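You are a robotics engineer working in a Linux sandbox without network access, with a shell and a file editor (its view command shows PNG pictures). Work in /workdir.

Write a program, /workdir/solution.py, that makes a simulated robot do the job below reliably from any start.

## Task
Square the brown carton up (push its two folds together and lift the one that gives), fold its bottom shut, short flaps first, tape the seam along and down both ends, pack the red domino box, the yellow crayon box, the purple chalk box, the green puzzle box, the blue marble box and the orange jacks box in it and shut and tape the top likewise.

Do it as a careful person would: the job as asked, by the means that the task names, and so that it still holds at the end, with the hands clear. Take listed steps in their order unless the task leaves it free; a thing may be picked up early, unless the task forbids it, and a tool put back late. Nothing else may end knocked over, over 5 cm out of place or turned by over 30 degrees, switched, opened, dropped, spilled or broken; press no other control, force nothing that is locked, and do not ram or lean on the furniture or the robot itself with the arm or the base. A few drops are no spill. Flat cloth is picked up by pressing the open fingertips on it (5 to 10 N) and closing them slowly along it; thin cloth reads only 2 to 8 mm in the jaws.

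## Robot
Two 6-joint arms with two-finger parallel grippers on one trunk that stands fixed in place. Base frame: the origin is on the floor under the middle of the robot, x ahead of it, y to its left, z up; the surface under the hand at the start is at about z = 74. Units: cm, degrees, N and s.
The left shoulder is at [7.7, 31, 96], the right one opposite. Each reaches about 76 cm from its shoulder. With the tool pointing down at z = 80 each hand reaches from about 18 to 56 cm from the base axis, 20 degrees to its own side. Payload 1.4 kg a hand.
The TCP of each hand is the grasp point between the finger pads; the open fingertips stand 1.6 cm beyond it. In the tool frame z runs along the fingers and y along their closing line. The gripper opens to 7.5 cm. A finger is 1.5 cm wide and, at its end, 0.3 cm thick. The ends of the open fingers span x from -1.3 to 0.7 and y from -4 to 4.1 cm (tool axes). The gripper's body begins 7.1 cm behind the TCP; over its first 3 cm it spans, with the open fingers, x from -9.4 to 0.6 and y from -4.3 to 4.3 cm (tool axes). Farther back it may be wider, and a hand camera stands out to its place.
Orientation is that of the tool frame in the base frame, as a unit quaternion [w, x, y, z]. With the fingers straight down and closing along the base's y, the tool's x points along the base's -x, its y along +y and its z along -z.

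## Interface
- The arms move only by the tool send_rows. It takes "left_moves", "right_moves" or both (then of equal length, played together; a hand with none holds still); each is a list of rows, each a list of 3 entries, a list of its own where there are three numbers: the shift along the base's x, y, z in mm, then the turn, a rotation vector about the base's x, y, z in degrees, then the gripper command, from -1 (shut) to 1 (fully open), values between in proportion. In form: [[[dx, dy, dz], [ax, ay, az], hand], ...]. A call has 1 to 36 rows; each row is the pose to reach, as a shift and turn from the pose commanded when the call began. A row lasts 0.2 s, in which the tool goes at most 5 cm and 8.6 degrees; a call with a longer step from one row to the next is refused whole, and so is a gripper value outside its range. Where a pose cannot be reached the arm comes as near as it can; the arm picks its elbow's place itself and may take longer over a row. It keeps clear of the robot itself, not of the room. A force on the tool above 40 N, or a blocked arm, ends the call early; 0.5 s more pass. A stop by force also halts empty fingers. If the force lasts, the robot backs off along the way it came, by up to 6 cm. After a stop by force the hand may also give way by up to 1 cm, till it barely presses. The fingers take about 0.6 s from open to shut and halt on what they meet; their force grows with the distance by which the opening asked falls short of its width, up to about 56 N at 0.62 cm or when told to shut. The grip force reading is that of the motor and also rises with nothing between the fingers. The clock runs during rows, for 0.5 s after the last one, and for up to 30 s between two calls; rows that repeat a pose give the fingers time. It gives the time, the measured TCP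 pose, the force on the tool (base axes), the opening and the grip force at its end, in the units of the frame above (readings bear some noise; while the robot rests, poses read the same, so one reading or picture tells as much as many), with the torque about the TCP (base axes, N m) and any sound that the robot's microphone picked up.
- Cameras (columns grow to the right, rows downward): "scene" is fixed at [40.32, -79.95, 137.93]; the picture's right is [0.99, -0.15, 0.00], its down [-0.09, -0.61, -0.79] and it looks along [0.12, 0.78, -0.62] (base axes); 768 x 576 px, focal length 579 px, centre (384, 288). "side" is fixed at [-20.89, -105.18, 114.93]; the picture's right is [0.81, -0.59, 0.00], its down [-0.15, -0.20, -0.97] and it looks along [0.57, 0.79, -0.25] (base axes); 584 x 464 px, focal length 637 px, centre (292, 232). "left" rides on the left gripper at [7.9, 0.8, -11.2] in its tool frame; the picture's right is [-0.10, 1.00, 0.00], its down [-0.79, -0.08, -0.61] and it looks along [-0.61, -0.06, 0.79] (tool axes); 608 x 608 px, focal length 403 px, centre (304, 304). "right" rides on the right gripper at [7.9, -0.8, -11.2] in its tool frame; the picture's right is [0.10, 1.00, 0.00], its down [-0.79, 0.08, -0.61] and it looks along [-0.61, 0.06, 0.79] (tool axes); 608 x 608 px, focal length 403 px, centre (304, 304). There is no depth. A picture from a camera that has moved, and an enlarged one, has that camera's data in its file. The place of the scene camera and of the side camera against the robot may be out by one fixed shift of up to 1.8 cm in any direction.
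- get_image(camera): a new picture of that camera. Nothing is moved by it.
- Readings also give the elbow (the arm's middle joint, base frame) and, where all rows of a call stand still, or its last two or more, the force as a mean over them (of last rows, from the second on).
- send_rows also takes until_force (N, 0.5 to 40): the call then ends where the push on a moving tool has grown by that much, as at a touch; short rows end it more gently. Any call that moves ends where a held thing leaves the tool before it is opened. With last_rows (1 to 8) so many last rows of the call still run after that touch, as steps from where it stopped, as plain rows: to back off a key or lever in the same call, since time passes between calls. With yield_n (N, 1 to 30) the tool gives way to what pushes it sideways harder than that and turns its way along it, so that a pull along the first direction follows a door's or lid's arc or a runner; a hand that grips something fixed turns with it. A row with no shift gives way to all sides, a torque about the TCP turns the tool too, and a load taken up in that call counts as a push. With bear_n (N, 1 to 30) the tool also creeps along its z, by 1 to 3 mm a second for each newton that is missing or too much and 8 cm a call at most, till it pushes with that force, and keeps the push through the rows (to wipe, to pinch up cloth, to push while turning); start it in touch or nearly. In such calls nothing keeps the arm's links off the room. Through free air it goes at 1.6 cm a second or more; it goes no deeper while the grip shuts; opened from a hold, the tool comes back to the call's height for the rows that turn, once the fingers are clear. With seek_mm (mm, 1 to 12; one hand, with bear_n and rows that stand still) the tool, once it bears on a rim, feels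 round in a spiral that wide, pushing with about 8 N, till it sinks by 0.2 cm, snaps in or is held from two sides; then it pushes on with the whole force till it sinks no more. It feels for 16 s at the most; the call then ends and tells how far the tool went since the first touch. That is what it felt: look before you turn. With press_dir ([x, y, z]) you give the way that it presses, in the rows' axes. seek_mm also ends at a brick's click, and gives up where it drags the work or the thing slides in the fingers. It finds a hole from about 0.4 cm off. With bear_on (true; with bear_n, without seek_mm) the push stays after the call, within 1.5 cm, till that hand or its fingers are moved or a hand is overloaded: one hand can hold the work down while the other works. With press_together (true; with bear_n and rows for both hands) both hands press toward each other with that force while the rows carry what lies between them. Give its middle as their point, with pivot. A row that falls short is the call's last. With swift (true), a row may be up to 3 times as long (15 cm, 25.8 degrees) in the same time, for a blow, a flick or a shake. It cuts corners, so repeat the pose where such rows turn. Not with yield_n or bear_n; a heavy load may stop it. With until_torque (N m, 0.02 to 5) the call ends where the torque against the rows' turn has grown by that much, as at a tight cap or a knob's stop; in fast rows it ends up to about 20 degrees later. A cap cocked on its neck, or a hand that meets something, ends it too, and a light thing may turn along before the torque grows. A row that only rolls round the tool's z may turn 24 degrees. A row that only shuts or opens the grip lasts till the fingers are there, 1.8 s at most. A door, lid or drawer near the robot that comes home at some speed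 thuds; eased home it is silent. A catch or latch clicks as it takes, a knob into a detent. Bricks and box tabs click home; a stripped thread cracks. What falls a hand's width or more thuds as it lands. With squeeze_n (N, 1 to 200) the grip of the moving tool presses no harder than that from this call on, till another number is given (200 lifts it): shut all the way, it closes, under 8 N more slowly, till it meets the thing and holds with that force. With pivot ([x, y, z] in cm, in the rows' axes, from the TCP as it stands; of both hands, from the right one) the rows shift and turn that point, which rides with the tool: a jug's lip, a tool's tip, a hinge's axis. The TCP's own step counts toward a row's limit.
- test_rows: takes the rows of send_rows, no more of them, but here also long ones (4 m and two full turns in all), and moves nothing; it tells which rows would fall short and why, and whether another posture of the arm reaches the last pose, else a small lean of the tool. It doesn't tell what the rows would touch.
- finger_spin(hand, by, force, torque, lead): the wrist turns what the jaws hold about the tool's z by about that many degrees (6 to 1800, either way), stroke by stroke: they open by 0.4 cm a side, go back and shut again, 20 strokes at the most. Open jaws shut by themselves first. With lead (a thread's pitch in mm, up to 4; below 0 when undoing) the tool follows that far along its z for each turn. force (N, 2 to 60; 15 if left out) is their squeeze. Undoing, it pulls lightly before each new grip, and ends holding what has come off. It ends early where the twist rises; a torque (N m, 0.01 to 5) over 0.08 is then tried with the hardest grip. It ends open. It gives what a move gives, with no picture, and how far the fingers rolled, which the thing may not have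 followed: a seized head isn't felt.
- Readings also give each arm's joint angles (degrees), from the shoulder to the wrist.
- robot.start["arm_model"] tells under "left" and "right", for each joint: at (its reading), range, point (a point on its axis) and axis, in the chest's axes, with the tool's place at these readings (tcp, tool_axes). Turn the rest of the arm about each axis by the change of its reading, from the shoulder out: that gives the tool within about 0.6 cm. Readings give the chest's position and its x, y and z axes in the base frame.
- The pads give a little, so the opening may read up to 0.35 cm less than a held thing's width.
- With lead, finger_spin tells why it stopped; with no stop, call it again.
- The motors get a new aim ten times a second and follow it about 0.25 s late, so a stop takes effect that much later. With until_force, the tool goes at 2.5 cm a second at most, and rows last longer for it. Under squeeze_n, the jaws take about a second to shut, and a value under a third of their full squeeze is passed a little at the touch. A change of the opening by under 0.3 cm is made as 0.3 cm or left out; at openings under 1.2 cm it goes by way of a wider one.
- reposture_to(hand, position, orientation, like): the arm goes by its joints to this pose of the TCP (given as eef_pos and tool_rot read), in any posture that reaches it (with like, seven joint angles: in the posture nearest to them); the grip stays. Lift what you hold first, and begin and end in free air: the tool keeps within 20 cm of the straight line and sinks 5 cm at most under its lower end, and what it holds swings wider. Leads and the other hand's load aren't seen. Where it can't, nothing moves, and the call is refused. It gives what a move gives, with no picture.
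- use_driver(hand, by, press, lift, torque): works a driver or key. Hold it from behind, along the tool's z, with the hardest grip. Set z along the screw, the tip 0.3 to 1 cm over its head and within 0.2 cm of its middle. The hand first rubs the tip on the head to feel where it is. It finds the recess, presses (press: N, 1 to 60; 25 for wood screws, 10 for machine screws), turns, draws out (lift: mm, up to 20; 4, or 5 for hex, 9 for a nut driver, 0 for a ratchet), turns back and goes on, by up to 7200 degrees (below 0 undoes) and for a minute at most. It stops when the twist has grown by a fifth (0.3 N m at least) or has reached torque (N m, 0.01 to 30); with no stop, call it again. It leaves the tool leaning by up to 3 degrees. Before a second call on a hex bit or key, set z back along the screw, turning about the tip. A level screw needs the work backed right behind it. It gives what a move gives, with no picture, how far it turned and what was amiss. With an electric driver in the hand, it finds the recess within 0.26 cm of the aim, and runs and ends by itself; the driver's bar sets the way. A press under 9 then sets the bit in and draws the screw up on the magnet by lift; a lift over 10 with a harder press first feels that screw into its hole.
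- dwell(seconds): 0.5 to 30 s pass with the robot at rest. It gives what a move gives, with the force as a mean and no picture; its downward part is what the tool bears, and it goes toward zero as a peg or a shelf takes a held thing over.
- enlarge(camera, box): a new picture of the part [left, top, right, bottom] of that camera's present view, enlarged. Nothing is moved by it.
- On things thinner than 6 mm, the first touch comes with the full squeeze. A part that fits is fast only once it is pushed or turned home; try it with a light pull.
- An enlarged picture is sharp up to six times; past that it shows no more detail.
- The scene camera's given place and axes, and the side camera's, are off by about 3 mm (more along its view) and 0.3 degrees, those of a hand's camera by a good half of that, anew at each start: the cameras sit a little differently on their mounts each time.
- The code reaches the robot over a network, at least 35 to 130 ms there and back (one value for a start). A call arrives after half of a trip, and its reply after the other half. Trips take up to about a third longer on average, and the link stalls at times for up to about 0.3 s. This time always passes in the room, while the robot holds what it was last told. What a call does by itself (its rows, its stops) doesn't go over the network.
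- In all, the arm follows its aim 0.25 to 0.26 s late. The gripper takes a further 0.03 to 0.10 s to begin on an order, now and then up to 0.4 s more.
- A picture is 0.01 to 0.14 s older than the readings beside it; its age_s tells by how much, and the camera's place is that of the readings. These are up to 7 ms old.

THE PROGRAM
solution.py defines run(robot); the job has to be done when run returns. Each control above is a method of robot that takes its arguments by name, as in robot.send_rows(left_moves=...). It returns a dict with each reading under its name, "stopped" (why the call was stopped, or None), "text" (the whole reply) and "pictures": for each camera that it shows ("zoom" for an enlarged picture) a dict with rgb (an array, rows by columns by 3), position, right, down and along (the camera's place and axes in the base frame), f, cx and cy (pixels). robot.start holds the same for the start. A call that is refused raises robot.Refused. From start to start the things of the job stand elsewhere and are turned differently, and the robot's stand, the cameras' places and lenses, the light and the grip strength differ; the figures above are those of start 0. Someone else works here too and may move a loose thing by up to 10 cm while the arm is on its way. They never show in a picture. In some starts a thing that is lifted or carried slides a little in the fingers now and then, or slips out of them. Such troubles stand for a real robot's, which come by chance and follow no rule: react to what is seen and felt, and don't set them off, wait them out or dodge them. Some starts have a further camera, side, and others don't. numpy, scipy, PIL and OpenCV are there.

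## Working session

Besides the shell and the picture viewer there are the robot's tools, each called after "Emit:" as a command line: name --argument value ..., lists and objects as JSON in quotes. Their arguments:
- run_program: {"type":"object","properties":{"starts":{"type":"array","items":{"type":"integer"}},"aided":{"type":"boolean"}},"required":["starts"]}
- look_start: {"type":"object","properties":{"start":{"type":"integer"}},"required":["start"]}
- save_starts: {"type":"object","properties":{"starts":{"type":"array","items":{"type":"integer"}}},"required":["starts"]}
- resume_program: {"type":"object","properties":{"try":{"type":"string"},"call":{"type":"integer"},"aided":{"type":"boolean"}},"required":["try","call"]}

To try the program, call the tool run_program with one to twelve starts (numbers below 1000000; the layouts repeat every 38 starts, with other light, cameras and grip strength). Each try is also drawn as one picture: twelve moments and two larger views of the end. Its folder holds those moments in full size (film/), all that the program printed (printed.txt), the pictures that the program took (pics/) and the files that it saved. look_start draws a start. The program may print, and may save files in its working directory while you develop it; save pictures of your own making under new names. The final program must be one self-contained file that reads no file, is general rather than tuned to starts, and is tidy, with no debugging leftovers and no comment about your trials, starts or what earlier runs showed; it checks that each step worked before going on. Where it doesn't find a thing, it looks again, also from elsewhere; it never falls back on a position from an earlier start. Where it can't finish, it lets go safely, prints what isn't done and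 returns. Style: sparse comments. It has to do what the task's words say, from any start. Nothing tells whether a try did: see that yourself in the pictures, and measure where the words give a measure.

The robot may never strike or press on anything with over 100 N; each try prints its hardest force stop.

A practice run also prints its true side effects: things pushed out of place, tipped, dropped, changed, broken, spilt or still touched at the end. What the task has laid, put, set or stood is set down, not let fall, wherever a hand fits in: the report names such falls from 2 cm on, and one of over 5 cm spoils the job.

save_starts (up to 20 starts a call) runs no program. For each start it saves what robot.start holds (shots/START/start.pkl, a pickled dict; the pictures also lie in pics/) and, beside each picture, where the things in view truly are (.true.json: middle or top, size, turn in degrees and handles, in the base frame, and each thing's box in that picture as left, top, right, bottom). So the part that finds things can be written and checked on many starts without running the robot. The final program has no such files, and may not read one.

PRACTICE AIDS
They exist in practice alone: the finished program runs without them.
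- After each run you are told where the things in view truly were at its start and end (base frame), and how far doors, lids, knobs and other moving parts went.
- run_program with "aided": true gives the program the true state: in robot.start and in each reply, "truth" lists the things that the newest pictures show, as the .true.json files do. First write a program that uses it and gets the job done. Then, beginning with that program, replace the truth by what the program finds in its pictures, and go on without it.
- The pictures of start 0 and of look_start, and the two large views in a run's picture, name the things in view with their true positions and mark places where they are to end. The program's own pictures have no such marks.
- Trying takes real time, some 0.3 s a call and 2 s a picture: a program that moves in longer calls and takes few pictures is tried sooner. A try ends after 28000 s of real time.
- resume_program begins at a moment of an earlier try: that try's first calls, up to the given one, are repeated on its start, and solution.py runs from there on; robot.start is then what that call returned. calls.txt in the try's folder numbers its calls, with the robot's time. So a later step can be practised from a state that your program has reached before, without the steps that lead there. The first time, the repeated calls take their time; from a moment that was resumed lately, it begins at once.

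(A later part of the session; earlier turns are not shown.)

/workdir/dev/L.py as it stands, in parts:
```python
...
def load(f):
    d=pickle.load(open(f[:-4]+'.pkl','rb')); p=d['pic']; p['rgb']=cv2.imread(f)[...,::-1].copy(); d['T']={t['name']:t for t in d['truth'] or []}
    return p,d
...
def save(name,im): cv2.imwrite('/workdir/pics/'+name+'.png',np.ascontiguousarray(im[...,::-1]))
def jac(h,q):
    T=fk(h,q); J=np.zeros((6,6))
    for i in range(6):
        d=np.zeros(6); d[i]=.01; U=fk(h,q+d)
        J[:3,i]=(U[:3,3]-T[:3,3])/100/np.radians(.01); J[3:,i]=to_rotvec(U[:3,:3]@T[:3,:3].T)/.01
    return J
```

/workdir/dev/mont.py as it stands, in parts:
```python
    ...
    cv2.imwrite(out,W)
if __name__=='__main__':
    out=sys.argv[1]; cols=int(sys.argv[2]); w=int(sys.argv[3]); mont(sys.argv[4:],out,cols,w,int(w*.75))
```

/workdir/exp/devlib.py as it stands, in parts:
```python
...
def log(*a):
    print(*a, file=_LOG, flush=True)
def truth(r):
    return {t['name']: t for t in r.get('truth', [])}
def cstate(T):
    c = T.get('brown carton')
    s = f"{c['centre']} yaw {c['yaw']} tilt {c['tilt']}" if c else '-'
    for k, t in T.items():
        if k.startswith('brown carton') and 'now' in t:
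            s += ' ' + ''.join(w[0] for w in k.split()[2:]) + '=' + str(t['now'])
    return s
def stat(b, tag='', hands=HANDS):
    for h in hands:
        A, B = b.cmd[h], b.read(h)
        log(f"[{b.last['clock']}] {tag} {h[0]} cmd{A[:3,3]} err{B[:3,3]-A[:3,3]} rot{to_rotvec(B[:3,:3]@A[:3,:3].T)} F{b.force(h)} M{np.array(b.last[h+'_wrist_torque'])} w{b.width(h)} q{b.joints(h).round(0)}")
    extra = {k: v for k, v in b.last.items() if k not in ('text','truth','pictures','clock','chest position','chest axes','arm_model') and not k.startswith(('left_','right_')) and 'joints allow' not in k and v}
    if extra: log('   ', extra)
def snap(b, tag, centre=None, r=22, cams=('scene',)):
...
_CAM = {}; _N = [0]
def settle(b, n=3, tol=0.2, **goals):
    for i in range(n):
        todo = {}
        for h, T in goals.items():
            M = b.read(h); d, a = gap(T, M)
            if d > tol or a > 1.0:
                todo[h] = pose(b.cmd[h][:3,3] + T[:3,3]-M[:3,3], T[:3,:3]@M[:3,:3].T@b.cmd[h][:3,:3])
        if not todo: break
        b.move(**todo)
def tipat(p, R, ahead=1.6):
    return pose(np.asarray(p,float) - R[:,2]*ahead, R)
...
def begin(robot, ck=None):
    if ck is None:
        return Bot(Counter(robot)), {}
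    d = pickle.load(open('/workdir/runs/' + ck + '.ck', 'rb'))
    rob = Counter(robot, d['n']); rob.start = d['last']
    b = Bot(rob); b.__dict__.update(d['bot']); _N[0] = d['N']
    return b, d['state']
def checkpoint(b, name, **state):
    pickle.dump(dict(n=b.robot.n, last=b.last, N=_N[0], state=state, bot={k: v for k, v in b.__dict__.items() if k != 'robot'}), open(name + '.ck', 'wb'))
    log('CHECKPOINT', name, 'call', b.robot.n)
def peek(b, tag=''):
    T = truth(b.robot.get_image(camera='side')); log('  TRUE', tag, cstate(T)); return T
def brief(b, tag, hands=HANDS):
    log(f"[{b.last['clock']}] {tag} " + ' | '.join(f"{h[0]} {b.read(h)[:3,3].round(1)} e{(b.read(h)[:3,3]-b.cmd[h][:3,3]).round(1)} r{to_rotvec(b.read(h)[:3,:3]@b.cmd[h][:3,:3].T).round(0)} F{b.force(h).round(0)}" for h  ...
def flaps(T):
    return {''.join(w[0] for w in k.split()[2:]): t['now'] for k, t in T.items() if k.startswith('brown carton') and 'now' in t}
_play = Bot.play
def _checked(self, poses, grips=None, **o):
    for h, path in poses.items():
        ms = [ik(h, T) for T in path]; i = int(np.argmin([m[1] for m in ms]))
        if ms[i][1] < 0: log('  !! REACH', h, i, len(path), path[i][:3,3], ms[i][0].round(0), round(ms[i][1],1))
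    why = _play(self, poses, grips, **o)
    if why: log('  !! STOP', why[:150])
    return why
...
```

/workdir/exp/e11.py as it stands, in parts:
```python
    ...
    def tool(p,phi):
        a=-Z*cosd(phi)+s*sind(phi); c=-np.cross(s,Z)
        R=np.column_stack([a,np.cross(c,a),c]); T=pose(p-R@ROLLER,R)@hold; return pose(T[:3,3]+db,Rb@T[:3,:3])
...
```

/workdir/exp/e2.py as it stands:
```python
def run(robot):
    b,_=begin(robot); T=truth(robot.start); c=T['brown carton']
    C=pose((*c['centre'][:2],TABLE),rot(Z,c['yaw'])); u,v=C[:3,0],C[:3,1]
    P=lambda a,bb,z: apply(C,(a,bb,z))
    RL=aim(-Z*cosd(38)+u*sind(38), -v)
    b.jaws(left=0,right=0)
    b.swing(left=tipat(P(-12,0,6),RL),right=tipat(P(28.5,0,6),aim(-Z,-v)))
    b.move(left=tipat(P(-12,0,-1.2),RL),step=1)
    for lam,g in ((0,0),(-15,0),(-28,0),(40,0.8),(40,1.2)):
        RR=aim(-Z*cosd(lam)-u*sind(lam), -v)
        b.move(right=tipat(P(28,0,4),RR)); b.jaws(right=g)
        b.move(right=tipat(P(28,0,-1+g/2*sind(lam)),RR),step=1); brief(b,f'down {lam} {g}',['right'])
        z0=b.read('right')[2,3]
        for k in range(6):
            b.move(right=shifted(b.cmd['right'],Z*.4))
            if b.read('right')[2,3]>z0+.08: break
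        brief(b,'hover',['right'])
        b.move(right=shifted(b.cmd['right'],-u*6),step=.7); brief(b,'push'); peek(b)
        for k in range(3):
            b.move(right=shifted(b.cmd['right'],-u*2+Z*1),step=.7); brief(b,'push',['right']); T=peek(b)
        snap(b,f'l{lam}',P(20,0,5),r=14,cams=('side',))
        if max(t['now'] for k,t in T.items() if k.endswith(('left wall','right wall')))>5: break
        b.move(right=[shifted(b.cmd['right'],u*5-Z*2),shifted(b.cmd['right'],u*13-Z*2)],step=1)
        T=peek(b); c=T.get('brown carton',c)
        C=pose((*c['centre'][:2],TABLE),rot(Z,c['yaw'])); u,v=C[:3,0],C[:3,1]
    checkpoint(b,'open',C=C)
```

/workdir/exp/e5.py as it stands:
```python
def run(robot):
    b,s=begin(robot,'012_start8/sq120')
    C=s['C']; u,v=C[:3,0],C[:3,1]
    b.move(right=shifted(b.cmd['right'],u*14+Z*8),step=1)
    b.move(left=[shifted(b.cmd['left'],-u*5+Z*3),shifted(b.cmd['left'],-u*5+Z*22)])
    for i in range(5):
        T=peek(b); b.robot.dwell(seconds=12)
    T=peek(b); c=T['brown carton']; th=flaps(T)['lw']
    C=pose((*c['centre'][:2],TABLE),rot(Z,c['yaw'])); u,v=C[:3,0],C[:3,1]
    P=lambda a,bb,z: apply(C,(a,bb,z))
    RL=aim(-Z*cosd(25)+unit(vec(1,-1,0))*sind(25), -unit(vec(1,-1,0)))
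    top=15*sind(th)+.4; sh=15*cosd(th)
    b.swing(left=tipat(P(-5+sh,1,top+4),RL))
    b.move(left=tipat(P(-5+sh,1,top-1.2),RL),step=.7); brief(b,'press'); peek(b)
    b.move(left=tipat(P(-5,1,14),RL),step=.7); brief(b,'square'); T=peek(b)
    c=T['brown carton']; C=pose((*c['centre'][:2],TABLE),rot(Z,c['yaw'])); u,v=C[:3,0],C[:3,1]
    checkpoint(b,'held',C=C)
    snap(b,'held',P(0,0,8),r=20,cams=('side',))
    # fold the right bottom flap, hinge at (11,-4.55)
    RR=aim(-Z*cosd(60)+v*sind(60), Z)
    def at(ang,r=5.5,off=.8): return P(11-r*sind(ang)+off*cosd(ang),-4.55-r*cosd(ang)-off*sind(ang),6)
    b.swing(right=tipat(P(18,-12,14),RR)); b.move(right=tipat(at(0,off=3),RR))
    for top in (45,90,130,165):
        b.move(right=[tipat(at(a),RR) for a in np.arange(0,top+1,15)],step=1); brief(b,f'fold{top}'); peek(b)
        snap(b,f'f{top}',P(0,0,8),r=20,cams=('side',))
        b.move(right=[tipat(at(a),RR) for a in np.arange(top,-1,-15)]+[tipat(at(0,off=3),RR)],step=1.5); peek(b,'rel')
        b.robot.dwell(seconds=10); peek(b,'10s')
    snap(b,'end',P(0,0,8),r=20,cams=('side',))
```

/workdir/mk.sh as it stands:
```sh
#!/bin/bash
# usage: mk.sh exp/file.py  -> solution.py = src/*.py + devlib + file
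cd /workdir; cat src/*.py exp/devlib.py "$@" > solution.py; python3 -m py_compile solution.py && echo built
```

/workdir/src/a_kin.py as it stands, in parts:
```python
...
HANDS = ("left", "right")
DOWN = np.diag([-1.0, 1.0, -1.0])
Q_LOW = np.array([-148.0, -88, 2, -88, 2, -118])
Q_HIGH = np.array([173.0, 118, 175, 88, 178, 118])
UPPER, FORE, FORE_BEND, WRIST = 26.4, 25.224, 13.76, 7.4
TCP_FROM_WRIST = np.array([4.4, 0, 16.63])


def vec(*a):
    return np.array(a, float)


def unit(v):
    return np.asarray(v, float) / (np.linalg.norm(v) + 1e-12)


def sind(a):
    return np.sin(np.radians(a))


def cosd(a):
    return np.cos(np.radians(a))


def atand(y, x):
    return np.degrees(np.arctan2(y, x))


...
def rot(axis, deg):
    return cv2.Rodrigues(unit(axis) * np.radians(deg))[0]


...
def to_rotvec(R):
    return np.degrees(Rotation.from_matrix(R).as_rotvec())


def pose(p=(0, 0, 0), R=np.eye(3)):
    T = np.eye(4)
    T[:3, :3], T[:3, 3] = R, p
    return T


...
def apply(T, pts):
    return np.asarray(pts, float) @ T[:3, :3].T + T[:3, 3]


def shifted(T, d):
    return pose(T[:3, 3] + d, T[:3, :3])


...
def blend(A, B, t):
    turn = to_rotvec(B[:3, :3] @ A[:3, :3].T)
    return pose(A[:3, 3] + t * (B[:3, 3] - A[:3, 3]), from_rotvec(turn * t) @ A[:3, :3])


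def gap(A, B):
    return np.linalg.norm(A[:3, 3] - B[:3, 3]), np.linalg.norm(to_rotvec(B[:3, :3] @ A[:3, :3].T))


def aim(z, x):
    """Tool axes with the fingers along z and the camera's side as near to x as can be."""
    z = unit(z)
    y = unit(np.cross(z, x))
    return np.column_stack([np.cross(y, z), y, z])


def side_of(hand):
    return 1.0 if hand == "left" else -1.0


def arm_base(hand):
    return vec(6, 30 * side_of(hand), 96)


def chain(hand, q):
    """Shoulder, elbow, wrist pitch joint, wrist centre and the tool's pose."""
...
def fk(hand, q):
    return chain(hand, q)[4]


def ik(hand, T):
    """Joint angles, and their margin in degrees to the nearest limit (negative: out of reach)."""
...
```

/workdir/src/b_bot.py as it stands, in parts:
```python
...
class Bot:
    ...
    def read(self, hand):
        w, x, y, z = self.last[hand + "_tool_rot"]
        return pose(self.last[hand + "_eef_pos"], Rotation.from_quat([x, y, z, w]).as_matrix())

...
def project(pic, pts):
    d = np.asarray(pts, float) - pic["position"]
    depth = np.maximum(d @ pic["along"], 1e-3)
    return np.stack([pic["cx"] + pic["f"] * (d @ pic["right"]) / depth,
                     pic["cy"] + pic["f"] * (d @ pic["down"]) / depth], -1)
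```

```bash
cd /workdir && cat > dev/layouts.py <<'EOF'
exec(open('/workdir/dev/L.py').read())
def truths(s):
    T={}
    for f in glob.glob(f'/workdir/shots/{s}/pics/*.true.json'):
        d=json.load(open(f)); d=d if isinstance(d,list) else d.get('things',d)
        for t in d: T.setdefault(t['name'],t)
    return T
def carton_frame(T):
    ref={'left wall':(-3.5,0),'back wall':(15,0),'right wall':(18.5,0),'front bottom flap':(0,-8.4),'front top flap':(0,8.4),'back bottom flap':(15,-8.4),'back top flap':(15,8.4),'left bottom flap':(-3.5,-8),'left top flap':(-3.5,8),'right bottom flap':(18.5,-8),'right top flap':(18.5,8)}
    A=np.array([v for k,v in ref.items() if 'brown carton '+k in T]); B=np.array([T['brown carton '+k]['centre'][:2] for k in ref if 'brown carton '+k in T])
    a,b=A-A.mean(0),B-B.mean(0); yaw=atand((a[:,0]*b[:,1]-a[:,1]*b[:,0]).sum(),(a*b).sum()); R=rot(Z,yaw)
    return pose((*(B.mean(0)-R[:2,:2]@A.mean(0)),74),R)
if __name__=='__main__':
    S=2.0; W=np.zeros((190*5,300*8,3),np.uint8)
    xs=np.arange(100,5,-1/S); ys=np.arange(55,-95,-1/S); Xg,Yg=np.meshgrid(xs,ys,indexing='ij'); Pw=np.stack([Xg,Yg,74+0*Xg],-1)
    for s in range(38):
        d=pickle.load(open(f'/workdir/shots/{s}/start.pkl','rb')); im=np.zeros((190,300,3),np.uint8)+40
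        for cam,p in d['pictures'].items():
            uv=project(p,Pw); w=cv2.remap(p['rgb'],uv[...,0].astype('f4'),uv[...,1].astype('f4'),cv2.INTER_LINEAR).astype(int)
            im[(w[...,2]>w[...,0]*1.15+4)&(w[...,2]>70)]=(120,160,200)
        px=lambda P: np.round(np.c_[(55-P[:,1])*S,(100-P[:,0])*S]).astype('i4')
        T=truths(s); C=carton_frame(T)
        cv2.fillPoly(im,[px(apply(C,[(-11,-12,0),(26,-12,0),(26,12,0),(-11,12,0)]))],(170,120,60))
        for k,t in T.items():
            if 'size' in t and 'carton' not in k:
                L,Wd=t['size'][:2]; P=apply(pose(t['centre'],rot(Z,t['yaw'])),np.array([(-1,-1,0),(1,-1,0),(1,1,0),(-1,1,0)])*(L/2,Wd/2,0))
                cv2.polylines(im,[px(P)],True,(255,255,255) if 'box' not in k else (255,0,0),1+('box' in k))
        for x in (30,50,70): cv2.line(im,(0,int((100-x)*S)),(300,int((100-x)*S)),(255,255,0),1)
        for y in (-30,0,30): cv2.line(im,(int((55-y)*S),0),(int((55-y)*S),190),(255,255,0),1)
        cv2.putText(im,str(s),(3,185),0,.7,(0,255,0),2); im[:,-2:]=0
        W[s//8*190:s//8*190+190,s%8*300:s%8*300+300]=im
    save('a',W)
EOF
python3 dev/layouts.py
```

```text
(no output)
```

View /workdir/pics/a.png

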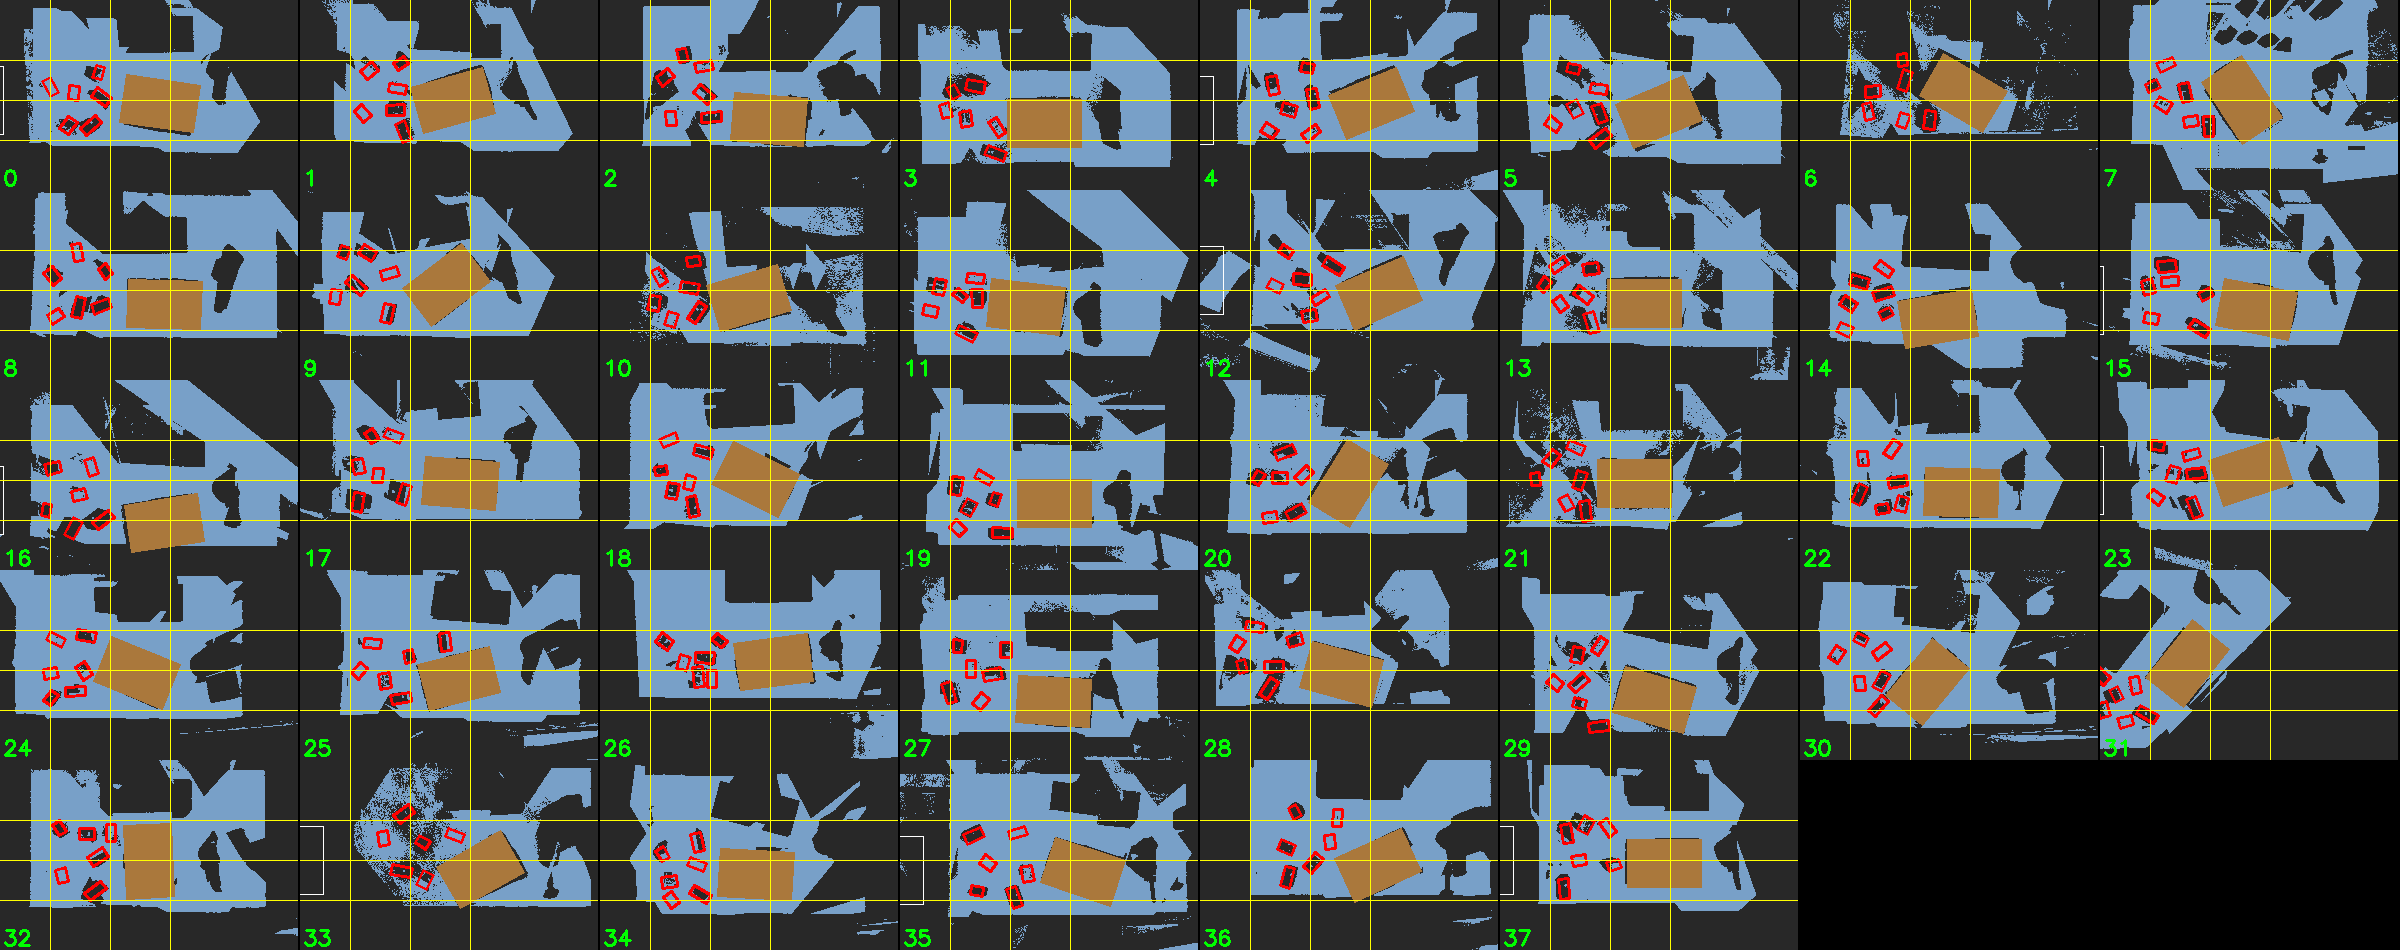

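```bash
cd /workdir && cp src/b_bot.py dev/old_bot.py && python3 - <<'EOF'
s=open('src/a_kin.py').read()
s=s.replace('''TCP_FROM_WRIST = np.array([4.4, 0, 16.63])
''','''TCP_FROM_WRIST = np.array([4.4, 0, 16.63])
STIFFNESS = np.array([80.0, 80, 80, 10, 10, 10])  # N m/rad
STICTION = np.array([0.3, 1.2, 0.7, 0.9, 1.1, 1.0])  # degrees
FINGERTIP = np.array([0, 0, 1.6])
''')
s=s.rstrip()+'''


def give(hand, q, force, point):
    """The degrees by which the joints give while they exert this force at a point of the tool."""
    s = side_of(hand)
    shoulder, elbow, pitch, wrist, T = chain(hand, q)
    across = rot(Z, -s * q[0])[:, 1]
    axes = [-s * Z, across, across, across, s * np.cross(across, unit(pitch - wrist)), -s * T[:3, 2]]
    places = [arm_base(hand), shoulder, elbow, pitch, wrist, wrist]
    torque = np.einsum("ij,ij->i", axes, np.cross(apply(T, point) - places, force)) / 100
    return np.degrees(torque / STIFFNESS)


'''
open('src/a_kin.py','w').write(s)
EOF
cat > src/b_bot.py <<'EOF'
# ---------------------------------------------------------------- motion


class Failure(Exception):
    pass


class Arm:
    """What one arm is meant to do, and the command that makes its soft joints do it."""

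    def __init__(self, name, start, width):
        self.name, self.goal, self.sent = name, start, start
        self.grip = min(1.0, 2 * width / 7.4 - 1)
        self.push, self.tip = np.zeros(3), FINGERTIP
        self.weight, self.centre = 0.0, np.zeros(3)
        self.way, self.turning, self.trim = np.zeros(6), ik(name, start)[0], np.zeros(6)

    def command(self, T, push):
        q = ik(self.name, T)[0]
        moved = np.abs(q - self.turning) > 0.15
        self.way = np.where(moved, np.sign(q - self.turning), self.way)
        self.turning = np.where(moved, q, self.turning)
        lead = give(self.name, q, push, self.tip) + give(self.name, q, Z * self.weight, self.centre)
        q = np.clip(q + lead + self.trim + self.way * STICTION, Q_LOW - 1, Q_HIGH + 1)
        q[2] = max(q[2], FORE_BEND + 6)
        return fk(self.name, q)


class Bot:
    """Moves the hands through poses given in the base frame."""

    def __init__(self, robot):
        self.robot = robot
        self.last = robot.start
        self.arm = {h: Arm(h, self.read(h), self.width(h)) for h in HANDS}

    def read(self, hand):
        w, x, y, z = self.last[hand + "_tool_rot"]
        return pose(self.last[hand + "_eef_pos"], Rotation.from_quat([x, y, z, w]).as_matrix())

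    def goal(self, hand):
        return self.arm[hand].goal

    def joints(self, hand):
        return ik(hand, self.read(hand))[0]

    def force(self, hand):
        return np.array(self.last[hand + "_contact_force"], float)

    def width(self, hand):
        return float(self.last[hand + "_gripper_width"])

    def send(self, rows, **options):
        """Sends poses as they are, splitting long steps. Returns the reason if they were cut short."""
        rows = {h: [self.arm[h].sent] + r for h, r in rows.items()}
        fine = {h: [] for h in rows}
        for i in range(1, len(next(iter(rows.values())))):
            steps = np.array([gap(r[i - 1], r[i]) for r in rows.values()]) / (4.9, 8.4)
            n = max(1, int(np.ceil(steps.max())))
            for h, r in rows.items():
                fine[h] += [blend(r[i - 1], r[i], (k + 1) / n) for k in range(n)]
        for first in range(0, len(next(iter(fine.values()))), 36):
            moves = {}
            for h, r in fine.items():
                arm = self.arm[h]
                moves[h + "_moves"] = [[(10 * (T[:3, 3] - arm.sent[:3, 3])).tolist(),
                                        to_rotvec(T[:3, :3] @ arm.sent[:3, :3].T).tolist(), float(arm.grip)]
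                                       for T in r[first:first + 36]]
                arm.sent = r[first:first + 36][-1]
            self.last = self.robot.send_rows(**moves, **options)
            why = self.last["stopped"] or "; ".join(str(v) for k, v in self.last.items() if "out of reach" in k)
            if why:
                for h in fine:
                    self.arm[h].sent = self.arm[h].goal = self.read(h)
                return why
        return None

    def play(self, poses, push=None, **options):
        """One row for each pose; a hand's push changes evenly to the new one on the way."""
        count, rows = max(len(p) for p in poses.values()), {}
        for h, path in poses.items():
            arm = self.arm[h]
            old, new = arm.push, np.asarray((push or {}).get(h, arm.push), float)
            rows[h] = [arm.command(path[min(i, len(path) - 1)], old + (new - old) * (i + 1) / count)
                       for i in range(count)]
            arm.goal, arm.push = path[-1], new
        return self.send(rows, **options)

    def move(self, step=2.5, turn=6.0, rows=1, **ways):
        """Straight lines through each hand's waypoints; the hands pass their waypoints together."""
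        options = {k: ways.pop(k) for k in list(ways) if k not in HANDS}
        ways = {h: [self.goal(h)] + (w if isinstance(w, list) else [w]) for h, w in ways.items()}
        poses = {h: [] for h in ways}
        for i in range(1, max(len(w) for w in ways.values())):
            ends = {h: (w[min(i - 1, len(w) - 1)], w[min(i, len(w) - 1)]) for h, w in ways.items()}
            n = max(max(gap(*e)[0] / step, gap(*e)[1] / turn) for e in ends.values())
            n = max(rows, int(np.ceil(n - 1e-6)))
            for h, e in ends.items():
                poses[h] += [blend(*e, (k + 1) / n) for k in range(n)]
        return self.play(poses, **options)

    def press(self, rows=4, **forces):
        return self.play({h: [self.goal(h)] * rows for h in forces}, forces)

    def swing(self, step=3.5, turn=7.0, **goals):
        """Moves by the joints, through each hand's waypoints."""
        poses = {}
        for hand, goal in goals.items():
            qs = [ik(hand, T)[0] for T in [self.goal(hand)] + (goal if isinstance(goal, list) else [goal])]
            poses[hand], self.arm[hand].trim = [], np.zeros(6)
            for a, b in zip(qs, qs[1:]):
                probe = [fk(hand, a + (b - a) * t) for t in np.linspace(0, 1, 9)]
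                n = 8 * max(max(gap(A, B)[0] / step, gap(A, B)[1] / turn) for A, B in zip(probe, probe[1:]))
                n = max(1, int(np.ceil(n)))
                poses[hand] += [fk(hand, a + (b - a) * (k + 1) / n) for k in range(n)]
        return self.play(poses)

    def settle(self, *hands, within=0.25, tries=3):
        """In free air: trims the commands until the tips are where they are meant to be."""
        for _ in range(tries):
            off = [h for h in hands if np.linalg.norm(self.miss(h)) > within]
            if not off:
                break
            for h in off:
                arm = self.arm[h]
                error = ik(h, arm.goal)[0] - self.joints(h)
                error[np.abs(error) < 0.2 * STICTION + 0.05] = 0
                reverse = error * arm.way < 0
                arm.trim = arm.trim + np.where(reverse, 0.3, 0.9) * error
                arm.way = np.where(error != 0, np.sign(error), arm.way)
            self.play({h: [self.goal(h)] * 2 for h in off})

    def miss(self, hand):
        tip = self.arm[hand].tip
        return apply(self.read(hand), tip) - apply(self.goal(hand), tip)

    def jaws(self, rows=4, squeeze=None, **widths):
        """Sets the openings, in cm."""
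        for h, w in widths.items():
            self.arm[h].grip = np.clip(2 * w / 7.5 - 1, -1, 1)
        options = {} if squeeze is None else {"squeeze_n": squeeze}
        return self.send({h: [self.arm[h].sent] * rows for h in widths}, **options)

    def picture(self, camera, box=None):
        if box is None:
            return self.robot.get_image(camera=camera)["pictures"][camera]
        return self.robot.enlarge(camera=camera, box=[int(round(b)) for b in box])["pictures"]["zoom"]


def project(pic, pts):
    d = np.asarray(pts, float) - pic["position"]
    depth = np.maximum(d @ pic["along"], 1e-3)
    return np.stack([pic["cx"] + pic["f"] * (d @ pic["right"]) / depth,
                     pic["cy"] + pic["f"] * (d @ pic["down"]) / depth], -1)


EOF
python3 - <<'EOF'
s=open('/workdir/exp/devlib.py').read()
import re
s=s.replace("A, B = b.cmd[h], b.read(h)","A, B = b.goal(h), b.read(h)")
a=s.index("def settle"); e=s.index("def tipat"); s=s[:a]+s[e:]
s=s.replace("b.cmd[h]","b.goal(h)")
s=s.replace("def _checked(self, poses, grips=None, **o):","def _checked(self, poses, push=None, **o):").replace("_play(self, poses, grips, **o)","_play(self, poses, push, **o)")
s=s.replace("pickle.dump(dict(n=b.robot.n, last=b.last, N=_N[0], state=state, bot={k: v for k, v in b.__dict__.items() if k != 'robot'})","pickle.dump(dict(n=b.robot.n, last=b.last, N=_N[0], state=state, arms={h: a.__dict__ for h, a in b.arm.items()})")
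s=s.replace("b = Bot(rob); b.__dict__.update(d['bot']); _N[0] = d['N']","b = Bot(rob); _N[0] = d['N']\n    for h in HANDS: b.arm[h].__dict__.update(d['arms'][h])")
s+='''
def cshort(T):
    f=flaps(T); c=T.get('brown carton')
    w=f.get('lw',f.get('rw',180-f['bw'] if 'bw' in f else None))
    return (f"{c['centre']} yaw {c['yaw']} tilt {c['tilt']}" if c else '-')+f' wall {w} '+' '.join(f'{k}={v}' for k,v in sorted(f.items()) if k.endswith('f') and abs(v)>1)
cstate=cshort
'''
open('/workdir/exp/devlib.py','w').write(s)
EOF
python3 - <<'EOF'
exec(open('/workdir/dev/L.py').read())
for h in HANDS:
    q=vec(20,40,80,30,70,25); F=vec(3,-2,5)
    print(give(h,q,F,vec(0,0,0)), np.degrees(jac(h,q).T@np.r_[F,0,0,0]/STIFFNESS))
EOF
cat > exp/e12.py <<'EOF'
def run(robot):
    b,_=begin(robot); rng=np.random.default_rng(1); E=[]
    for i in range(14):
        P={h:pose(vec(40,22*side_of(h),88)+rng.uniform(-7,7,3),rot(Y,-rng.uniform(20,45))@rot(X,rng.uniform(-20,20))@rot(Z,rng.uniform(-40,40))@DOWN) for h in HANDS}
        b.swing(**P); e0=[np.linalg.norm(b.miss(h)) for h in HANDS]; n=b.robot.n
        b.settle(*HANDS); e1=[np.linalg.norm(b.miss(h)) for h in HANDS]; n=b.robot.n-n
        b.last=b.robot.dwell(seconds=2); e2=[np.linalg.norm(b.miss(h)) for h in HANDS]
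        d=unit(rng.normal(0,1,3))*4
        b.move(step=1,**{h:shifted(P[h],d) for h in HANDS}); e3=[np.linalg.norm(b.miss(h)) for h in HANDS]
        E.append(e0+e1+e2+e3+[n])
    log(np.array(E)); log(np.mean(E,0))
EOF
./mk.sh exp/e12.py
```

```text
[ 0.12 -1.96 -1.86 -6.51 -1.83  0.97] [ 0.12 -1.96 -1.86 -6.51 -1.83  0.97]
[-1.17 -1.88 -1.58 -4.83  1.11  0.09] [-1.17 -1.88 -1.58 -4.83  1.11  0.09]
built
```

Emit:
run_program --starts '[8]' --aided true

```text
start 8: the program ran to its end; ended at 127 s after 79 calls; force stops 0; side effects: none; picture: runs/020_start8/film.png
truly, at the start (base frame, cm): brown carton middle [43.2, -19.4, 74.2], turned -92.0 degrees; red domino box middle [41.5, 15.8, 75.7], turned -13.0 degrees; brown carton inside top [39.2, -19.3, 81.8], turned -92.0 degrees; yellow crayon box middle [42.1, 4.5, 75.1], turned 111.0 degrees; purple chalk box middle [69.0, 16.5, 75.3], turned -173.0 degrees; green puzzle box middle [57.2, 28.9, 75.8], turned 40.0 degrees; blue marble box middle [37.2, 27.4, 75.8], turned -57.0 degrees; orange jacks box middle [59.5, 2.6, 75.5], turned -144.0 degrees; brown carton left bottom flap middle [35.3, -15.7, 74.8], turned to 0.0 degrees (shut 90.0, open 0.0); brown carton front bottom flap middle [34.8, -19.1, 74.2], turned to 0.0 degrees (shut 90.0, open 0.0); brown carton left wall middle [43.3, -15.9, 74.8], turned to 2.0 degrees (shut 90.0, open 0.0); brown carton back bottom flap middle [34.3, -34.1, 75.1], turned to 0.0 degrees (shut 90.0, open 0.0); brown carton back wall middle [42.7, -34.4, 75.1], turned to 178.0 degrees (shut 90.0, open 0.0); brown carton left top flap middle [51.3, -16.2, 74.8], turned to 0.0 degrees (shut 90.0, open 0.0); brown carton front top flap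 middle [51.6, -19.7, 74.2], turned to 0.0 degrees (shut 90.0, open 0.0); brown carton right bottom flap middle [34.6, -37.7, 74.4], turned to -0.0 degrees (shut 90.0, open 0.0)
truly, at the end (base frame, cm): red domino box middle [46.4, 14.6, 75.7], turned -13.0 degrees; brown carton inside top [39.2, -19.3, 81.8], turned -92.0 degrees; yellow crayon box middle [42.1, 4.5, 75.1], turned 111.0 degrees; purple chalk box middle [69.0, 16.5, 75.3], turned -173.0 degrees; green puzzle box middle [57.2, 28.9, 75.8], turned 40.0 degrees; blue marble box middle [37.2, 27.4, 75.8], turned -57.0 degrees; orange jacks box middle [59.5, 2.6, 75.5], turned -144.0 degrees; brown carton left wall middle [43.3, -15.9, 74.8], turned to 2.0 degrees (shut 90.0, open 0.0); brown carton left bottom flap middle [35.3, -15.7, 74.8], turned to 0.0 degrees (shut 90.0, open 0.0); brown carton front bottom flap middle [34.8, -19.1, 74.2], turned to 0.0 degrees (shut 90.0, open 0.0); brown carton left top flap middle [51.3, -16.2, 74.8], turned to 0.0 degrees (shut 90.0, open 0.0); brown carton front top flap middle [51.6, -19.7, 74.2], turned to 0.0 degrees (shut 90.0, open 0.0); brown carton back wall middle [42.7, -34.4, 75.1], turned to 178.0 degrees (shut 90.0, open 0.0); brown carton back bottom flap middle [34.3, -34.1, 75.1], turned to 0.0 degrees (shut 90.0, open 0.0); brown carton back top flap middle [51.1, -34.7, 75.1], turned to 0.0 degrees (shut 90.0, open 0.0); brown carton right wall middle [42.6, -37.9, 74.4], turned to 2.0 degrees (shut 90.0, open 0.0)
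truly, parts that move: brown carton left bottom flap turns from 90 (shut) to 0 (open) degrees: 0 at the start, 0 to 0 on the way, 0 at the end; brown carton front bottom flap turns from 90 (shut) to 0 (open) degrees: 0 at the start, 0 to 0 on the way, 0 at the end; brown carton left wall turns from 90 (shut) to 0 (open) degrees: 2 at the start, 2 to 2 on the way, 2 at the end; brown carton back bottom flap turns from 90 (shut) to 0 (open) degrees: 0 at the start, 0 to 0 on the way, 0 at the end; brown carton back wall turns from 90 (shut) to 0 (open) degrees: 178 at the start, 178 to 178 on the way, 178 at the end; brown carton left top flap turns from 90 (shut) to 0 (open) degrees: 0 at the start, 0 to 0 on the way, 0 at the end; brown carton front top flap turns from 90 (shut) to 0 (open) degrees: 0 at the start, 0 to 0 on the way, 0 at the end; brown carton right bottom flap turns from 90 (shut) to 0 (open) degrees: -0 at the start, -0 to -0 on the way, -0 at the end
```

```bash
cd /workdir && cut -c1-200 runs/020_start8/log.txt | head -30
```

```text
[[1.36 0.55 0.11 0.14 0.11 0.15 0.11 0.24 3.  ]
 [0.84 0.47 0.3  0.24 0.34 0.22 0.5  0.5  3.  ]
 [0.33 0.55 0.07 0.26 0.12 0.25 0.4  0.36 3.  ]
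 [0.57 0.26 0.21 0.28 0.25 0.32 0.43 0.53 3.  ]
 [0.8  0.44 0.23 0.47 0.22 0.51 0.52 0.36 3.  ]
 [0.82 0.27 0.2  0.12 0.21 0.18 0.38 0.29 3.  ]
 [0.47 0.15 0.12 0.19 0.2  0.14 0.64 0.2  3.  ]
 [0.56 0.54 0.2  0.15 0.21 0.16 0.15 0.23 1.  ]
 [0.27 0.45 0.09 0.36 0.08 0.37 0.1  0.54 3.  ]
 [0.17 0.02 0.17 0.02 0.39 0.12 0.34 0.59 0.  ]
 [0.8  0.26 0.34 0.38 0.32 0.37 0.15 0.51 3.  ]
 [0.21 0.68 0.21 0.26 0.2  0.3  0.55 0.54 3.  ]
 [0.52 0.47 0.14 0.61 0.18 0.59 0.26 0.05 3.  ]
 [0.71 0.5  0.17 0.09 0.14 0.08 0.13 0.38 3.  ]]
[0.6  0.4  0.18 0.26 0.21 0.27 0.33 0.38 2.64]
```

```bash
cd /workdir && cat >> exp/devlib.py <<'EOF'
def flat_frame(T):
    ref={'left wall':(-3.5,0),'back wall':(15,0),'right wall':(18.5,0),'front bottom flap':(0,-8.4),'front top flap':(0,8.4),'back bottom flap':(15,-8.4),'back top flap':(15,8.4),'left bottom flap':(-3.5,-8),'left top flap':(-3.5,8),'right bottom flap':(18.5,-8),'right top flap':(18.5,8)}
    A=np.array([v for k,v in ref.items() if 'brown carton '+k in T]); B=np.array([T['brown carton '+k]['centre'][:2] for k in ref if 'brown carton '+k in T])
    a,b=A-A.mean(0),B-B.mean(0); yaw=atand((a[:,0]*b[:,1]-a[:,1]*b[:,0]).sum(),(a*b).sum()); R=rot(Z,yaw)
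    return pose((*(B.mean(0)-R[:2,:2]@A.mean(0)),74),R)
def alltruth(b):
    T={}
    for cam in ('side','scene'): T.update(truth(b.robot.get_image(camera=cam)))
    return T
EOF
cat > exp/e13.py <<'EOF'
def run(robot):
    b,_=begin(robot); C=flat_frame(truth(robot.start)); u,v=C[:3,0],C[:3,1]
    P=lambda a,bb,z: apply(C,(a,bb,z))
    lean=lambda d: aim(-Z*cosd(d)+u*sind(d), -v)
    L=lambda a,z: tipat(P(a,0,z),lean(33))
    b.jaws(left=0,right=0)
    b.swing(left=L(-12.2,5),right=tipat(P(27.5,0,5),lean(18)))
    b.move(left=L(-12.2,1),right=tipat(P(27.5,0,1),lean(18)),step=1.5); b.settle(*HANDS)
    b.move(left=L(-12.2,0),right=tipat(P(27.5,0,0),lean(18)),push={'left':-3*Z,'right':-3*Z},rows=3); brief(b,'down')
    z0=b.read('right')[2,3]-b.goal('right')[2,3]
    b.move(right=tipat(P(27.5,0,z0+.3),lean(18)),push={'right':0*Z},rows=2); b.settle('right',within=.15); brief(b,'hover')
    b.move(left=L(-11.2,0),right=tipat(P(26,0,z0+.3),lean(18)),push={'left':-3*Z+3*u,'right':-3*u},rows=4); brief(b,'touch'); peek(b)
    b.press(left=-3*Z+18*u,right=-18*u,rows=8); brief(b,'press'); peek(b)
    def R(th,ln): return tipat(P(11+15*cosd(th),0,15*sind(th))+lean(ln)[:,2]*np.interp(th,[2,30],[.3,1.5]),lean(ln))
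    for th,ln,f in ((8,18,18),(14,18,18),(20,16,16),(30,10,10),(45,0,5),(60,-5,2),(75,-10,1),(90,-15,1)):
        b.move(right=R(th,ln),push={'left':-3*Z+f*u,'right':-f*u},step=.7); brief(b,f'th{th}'); T=peek(b)
    checkpoint(b,'sq',C=C)
    for top in (90,105,120):
        b.move(right=[R(t,-15) for t in range(60 if top>90 else 90,top+1,15)],step=1.5); b.robot.dwell(seconds=3); peek(b,f'held {top}')
        b.move(right=[shifted(R(t,-15),u*3) for t in range(top,44,-15)],step=1.5); peek(b,'released')
    snap(b,'end',P(5,0,8),r=20,cams=('side',))
EOF
./mk.sh exp/e13.py
```

```text
built
```

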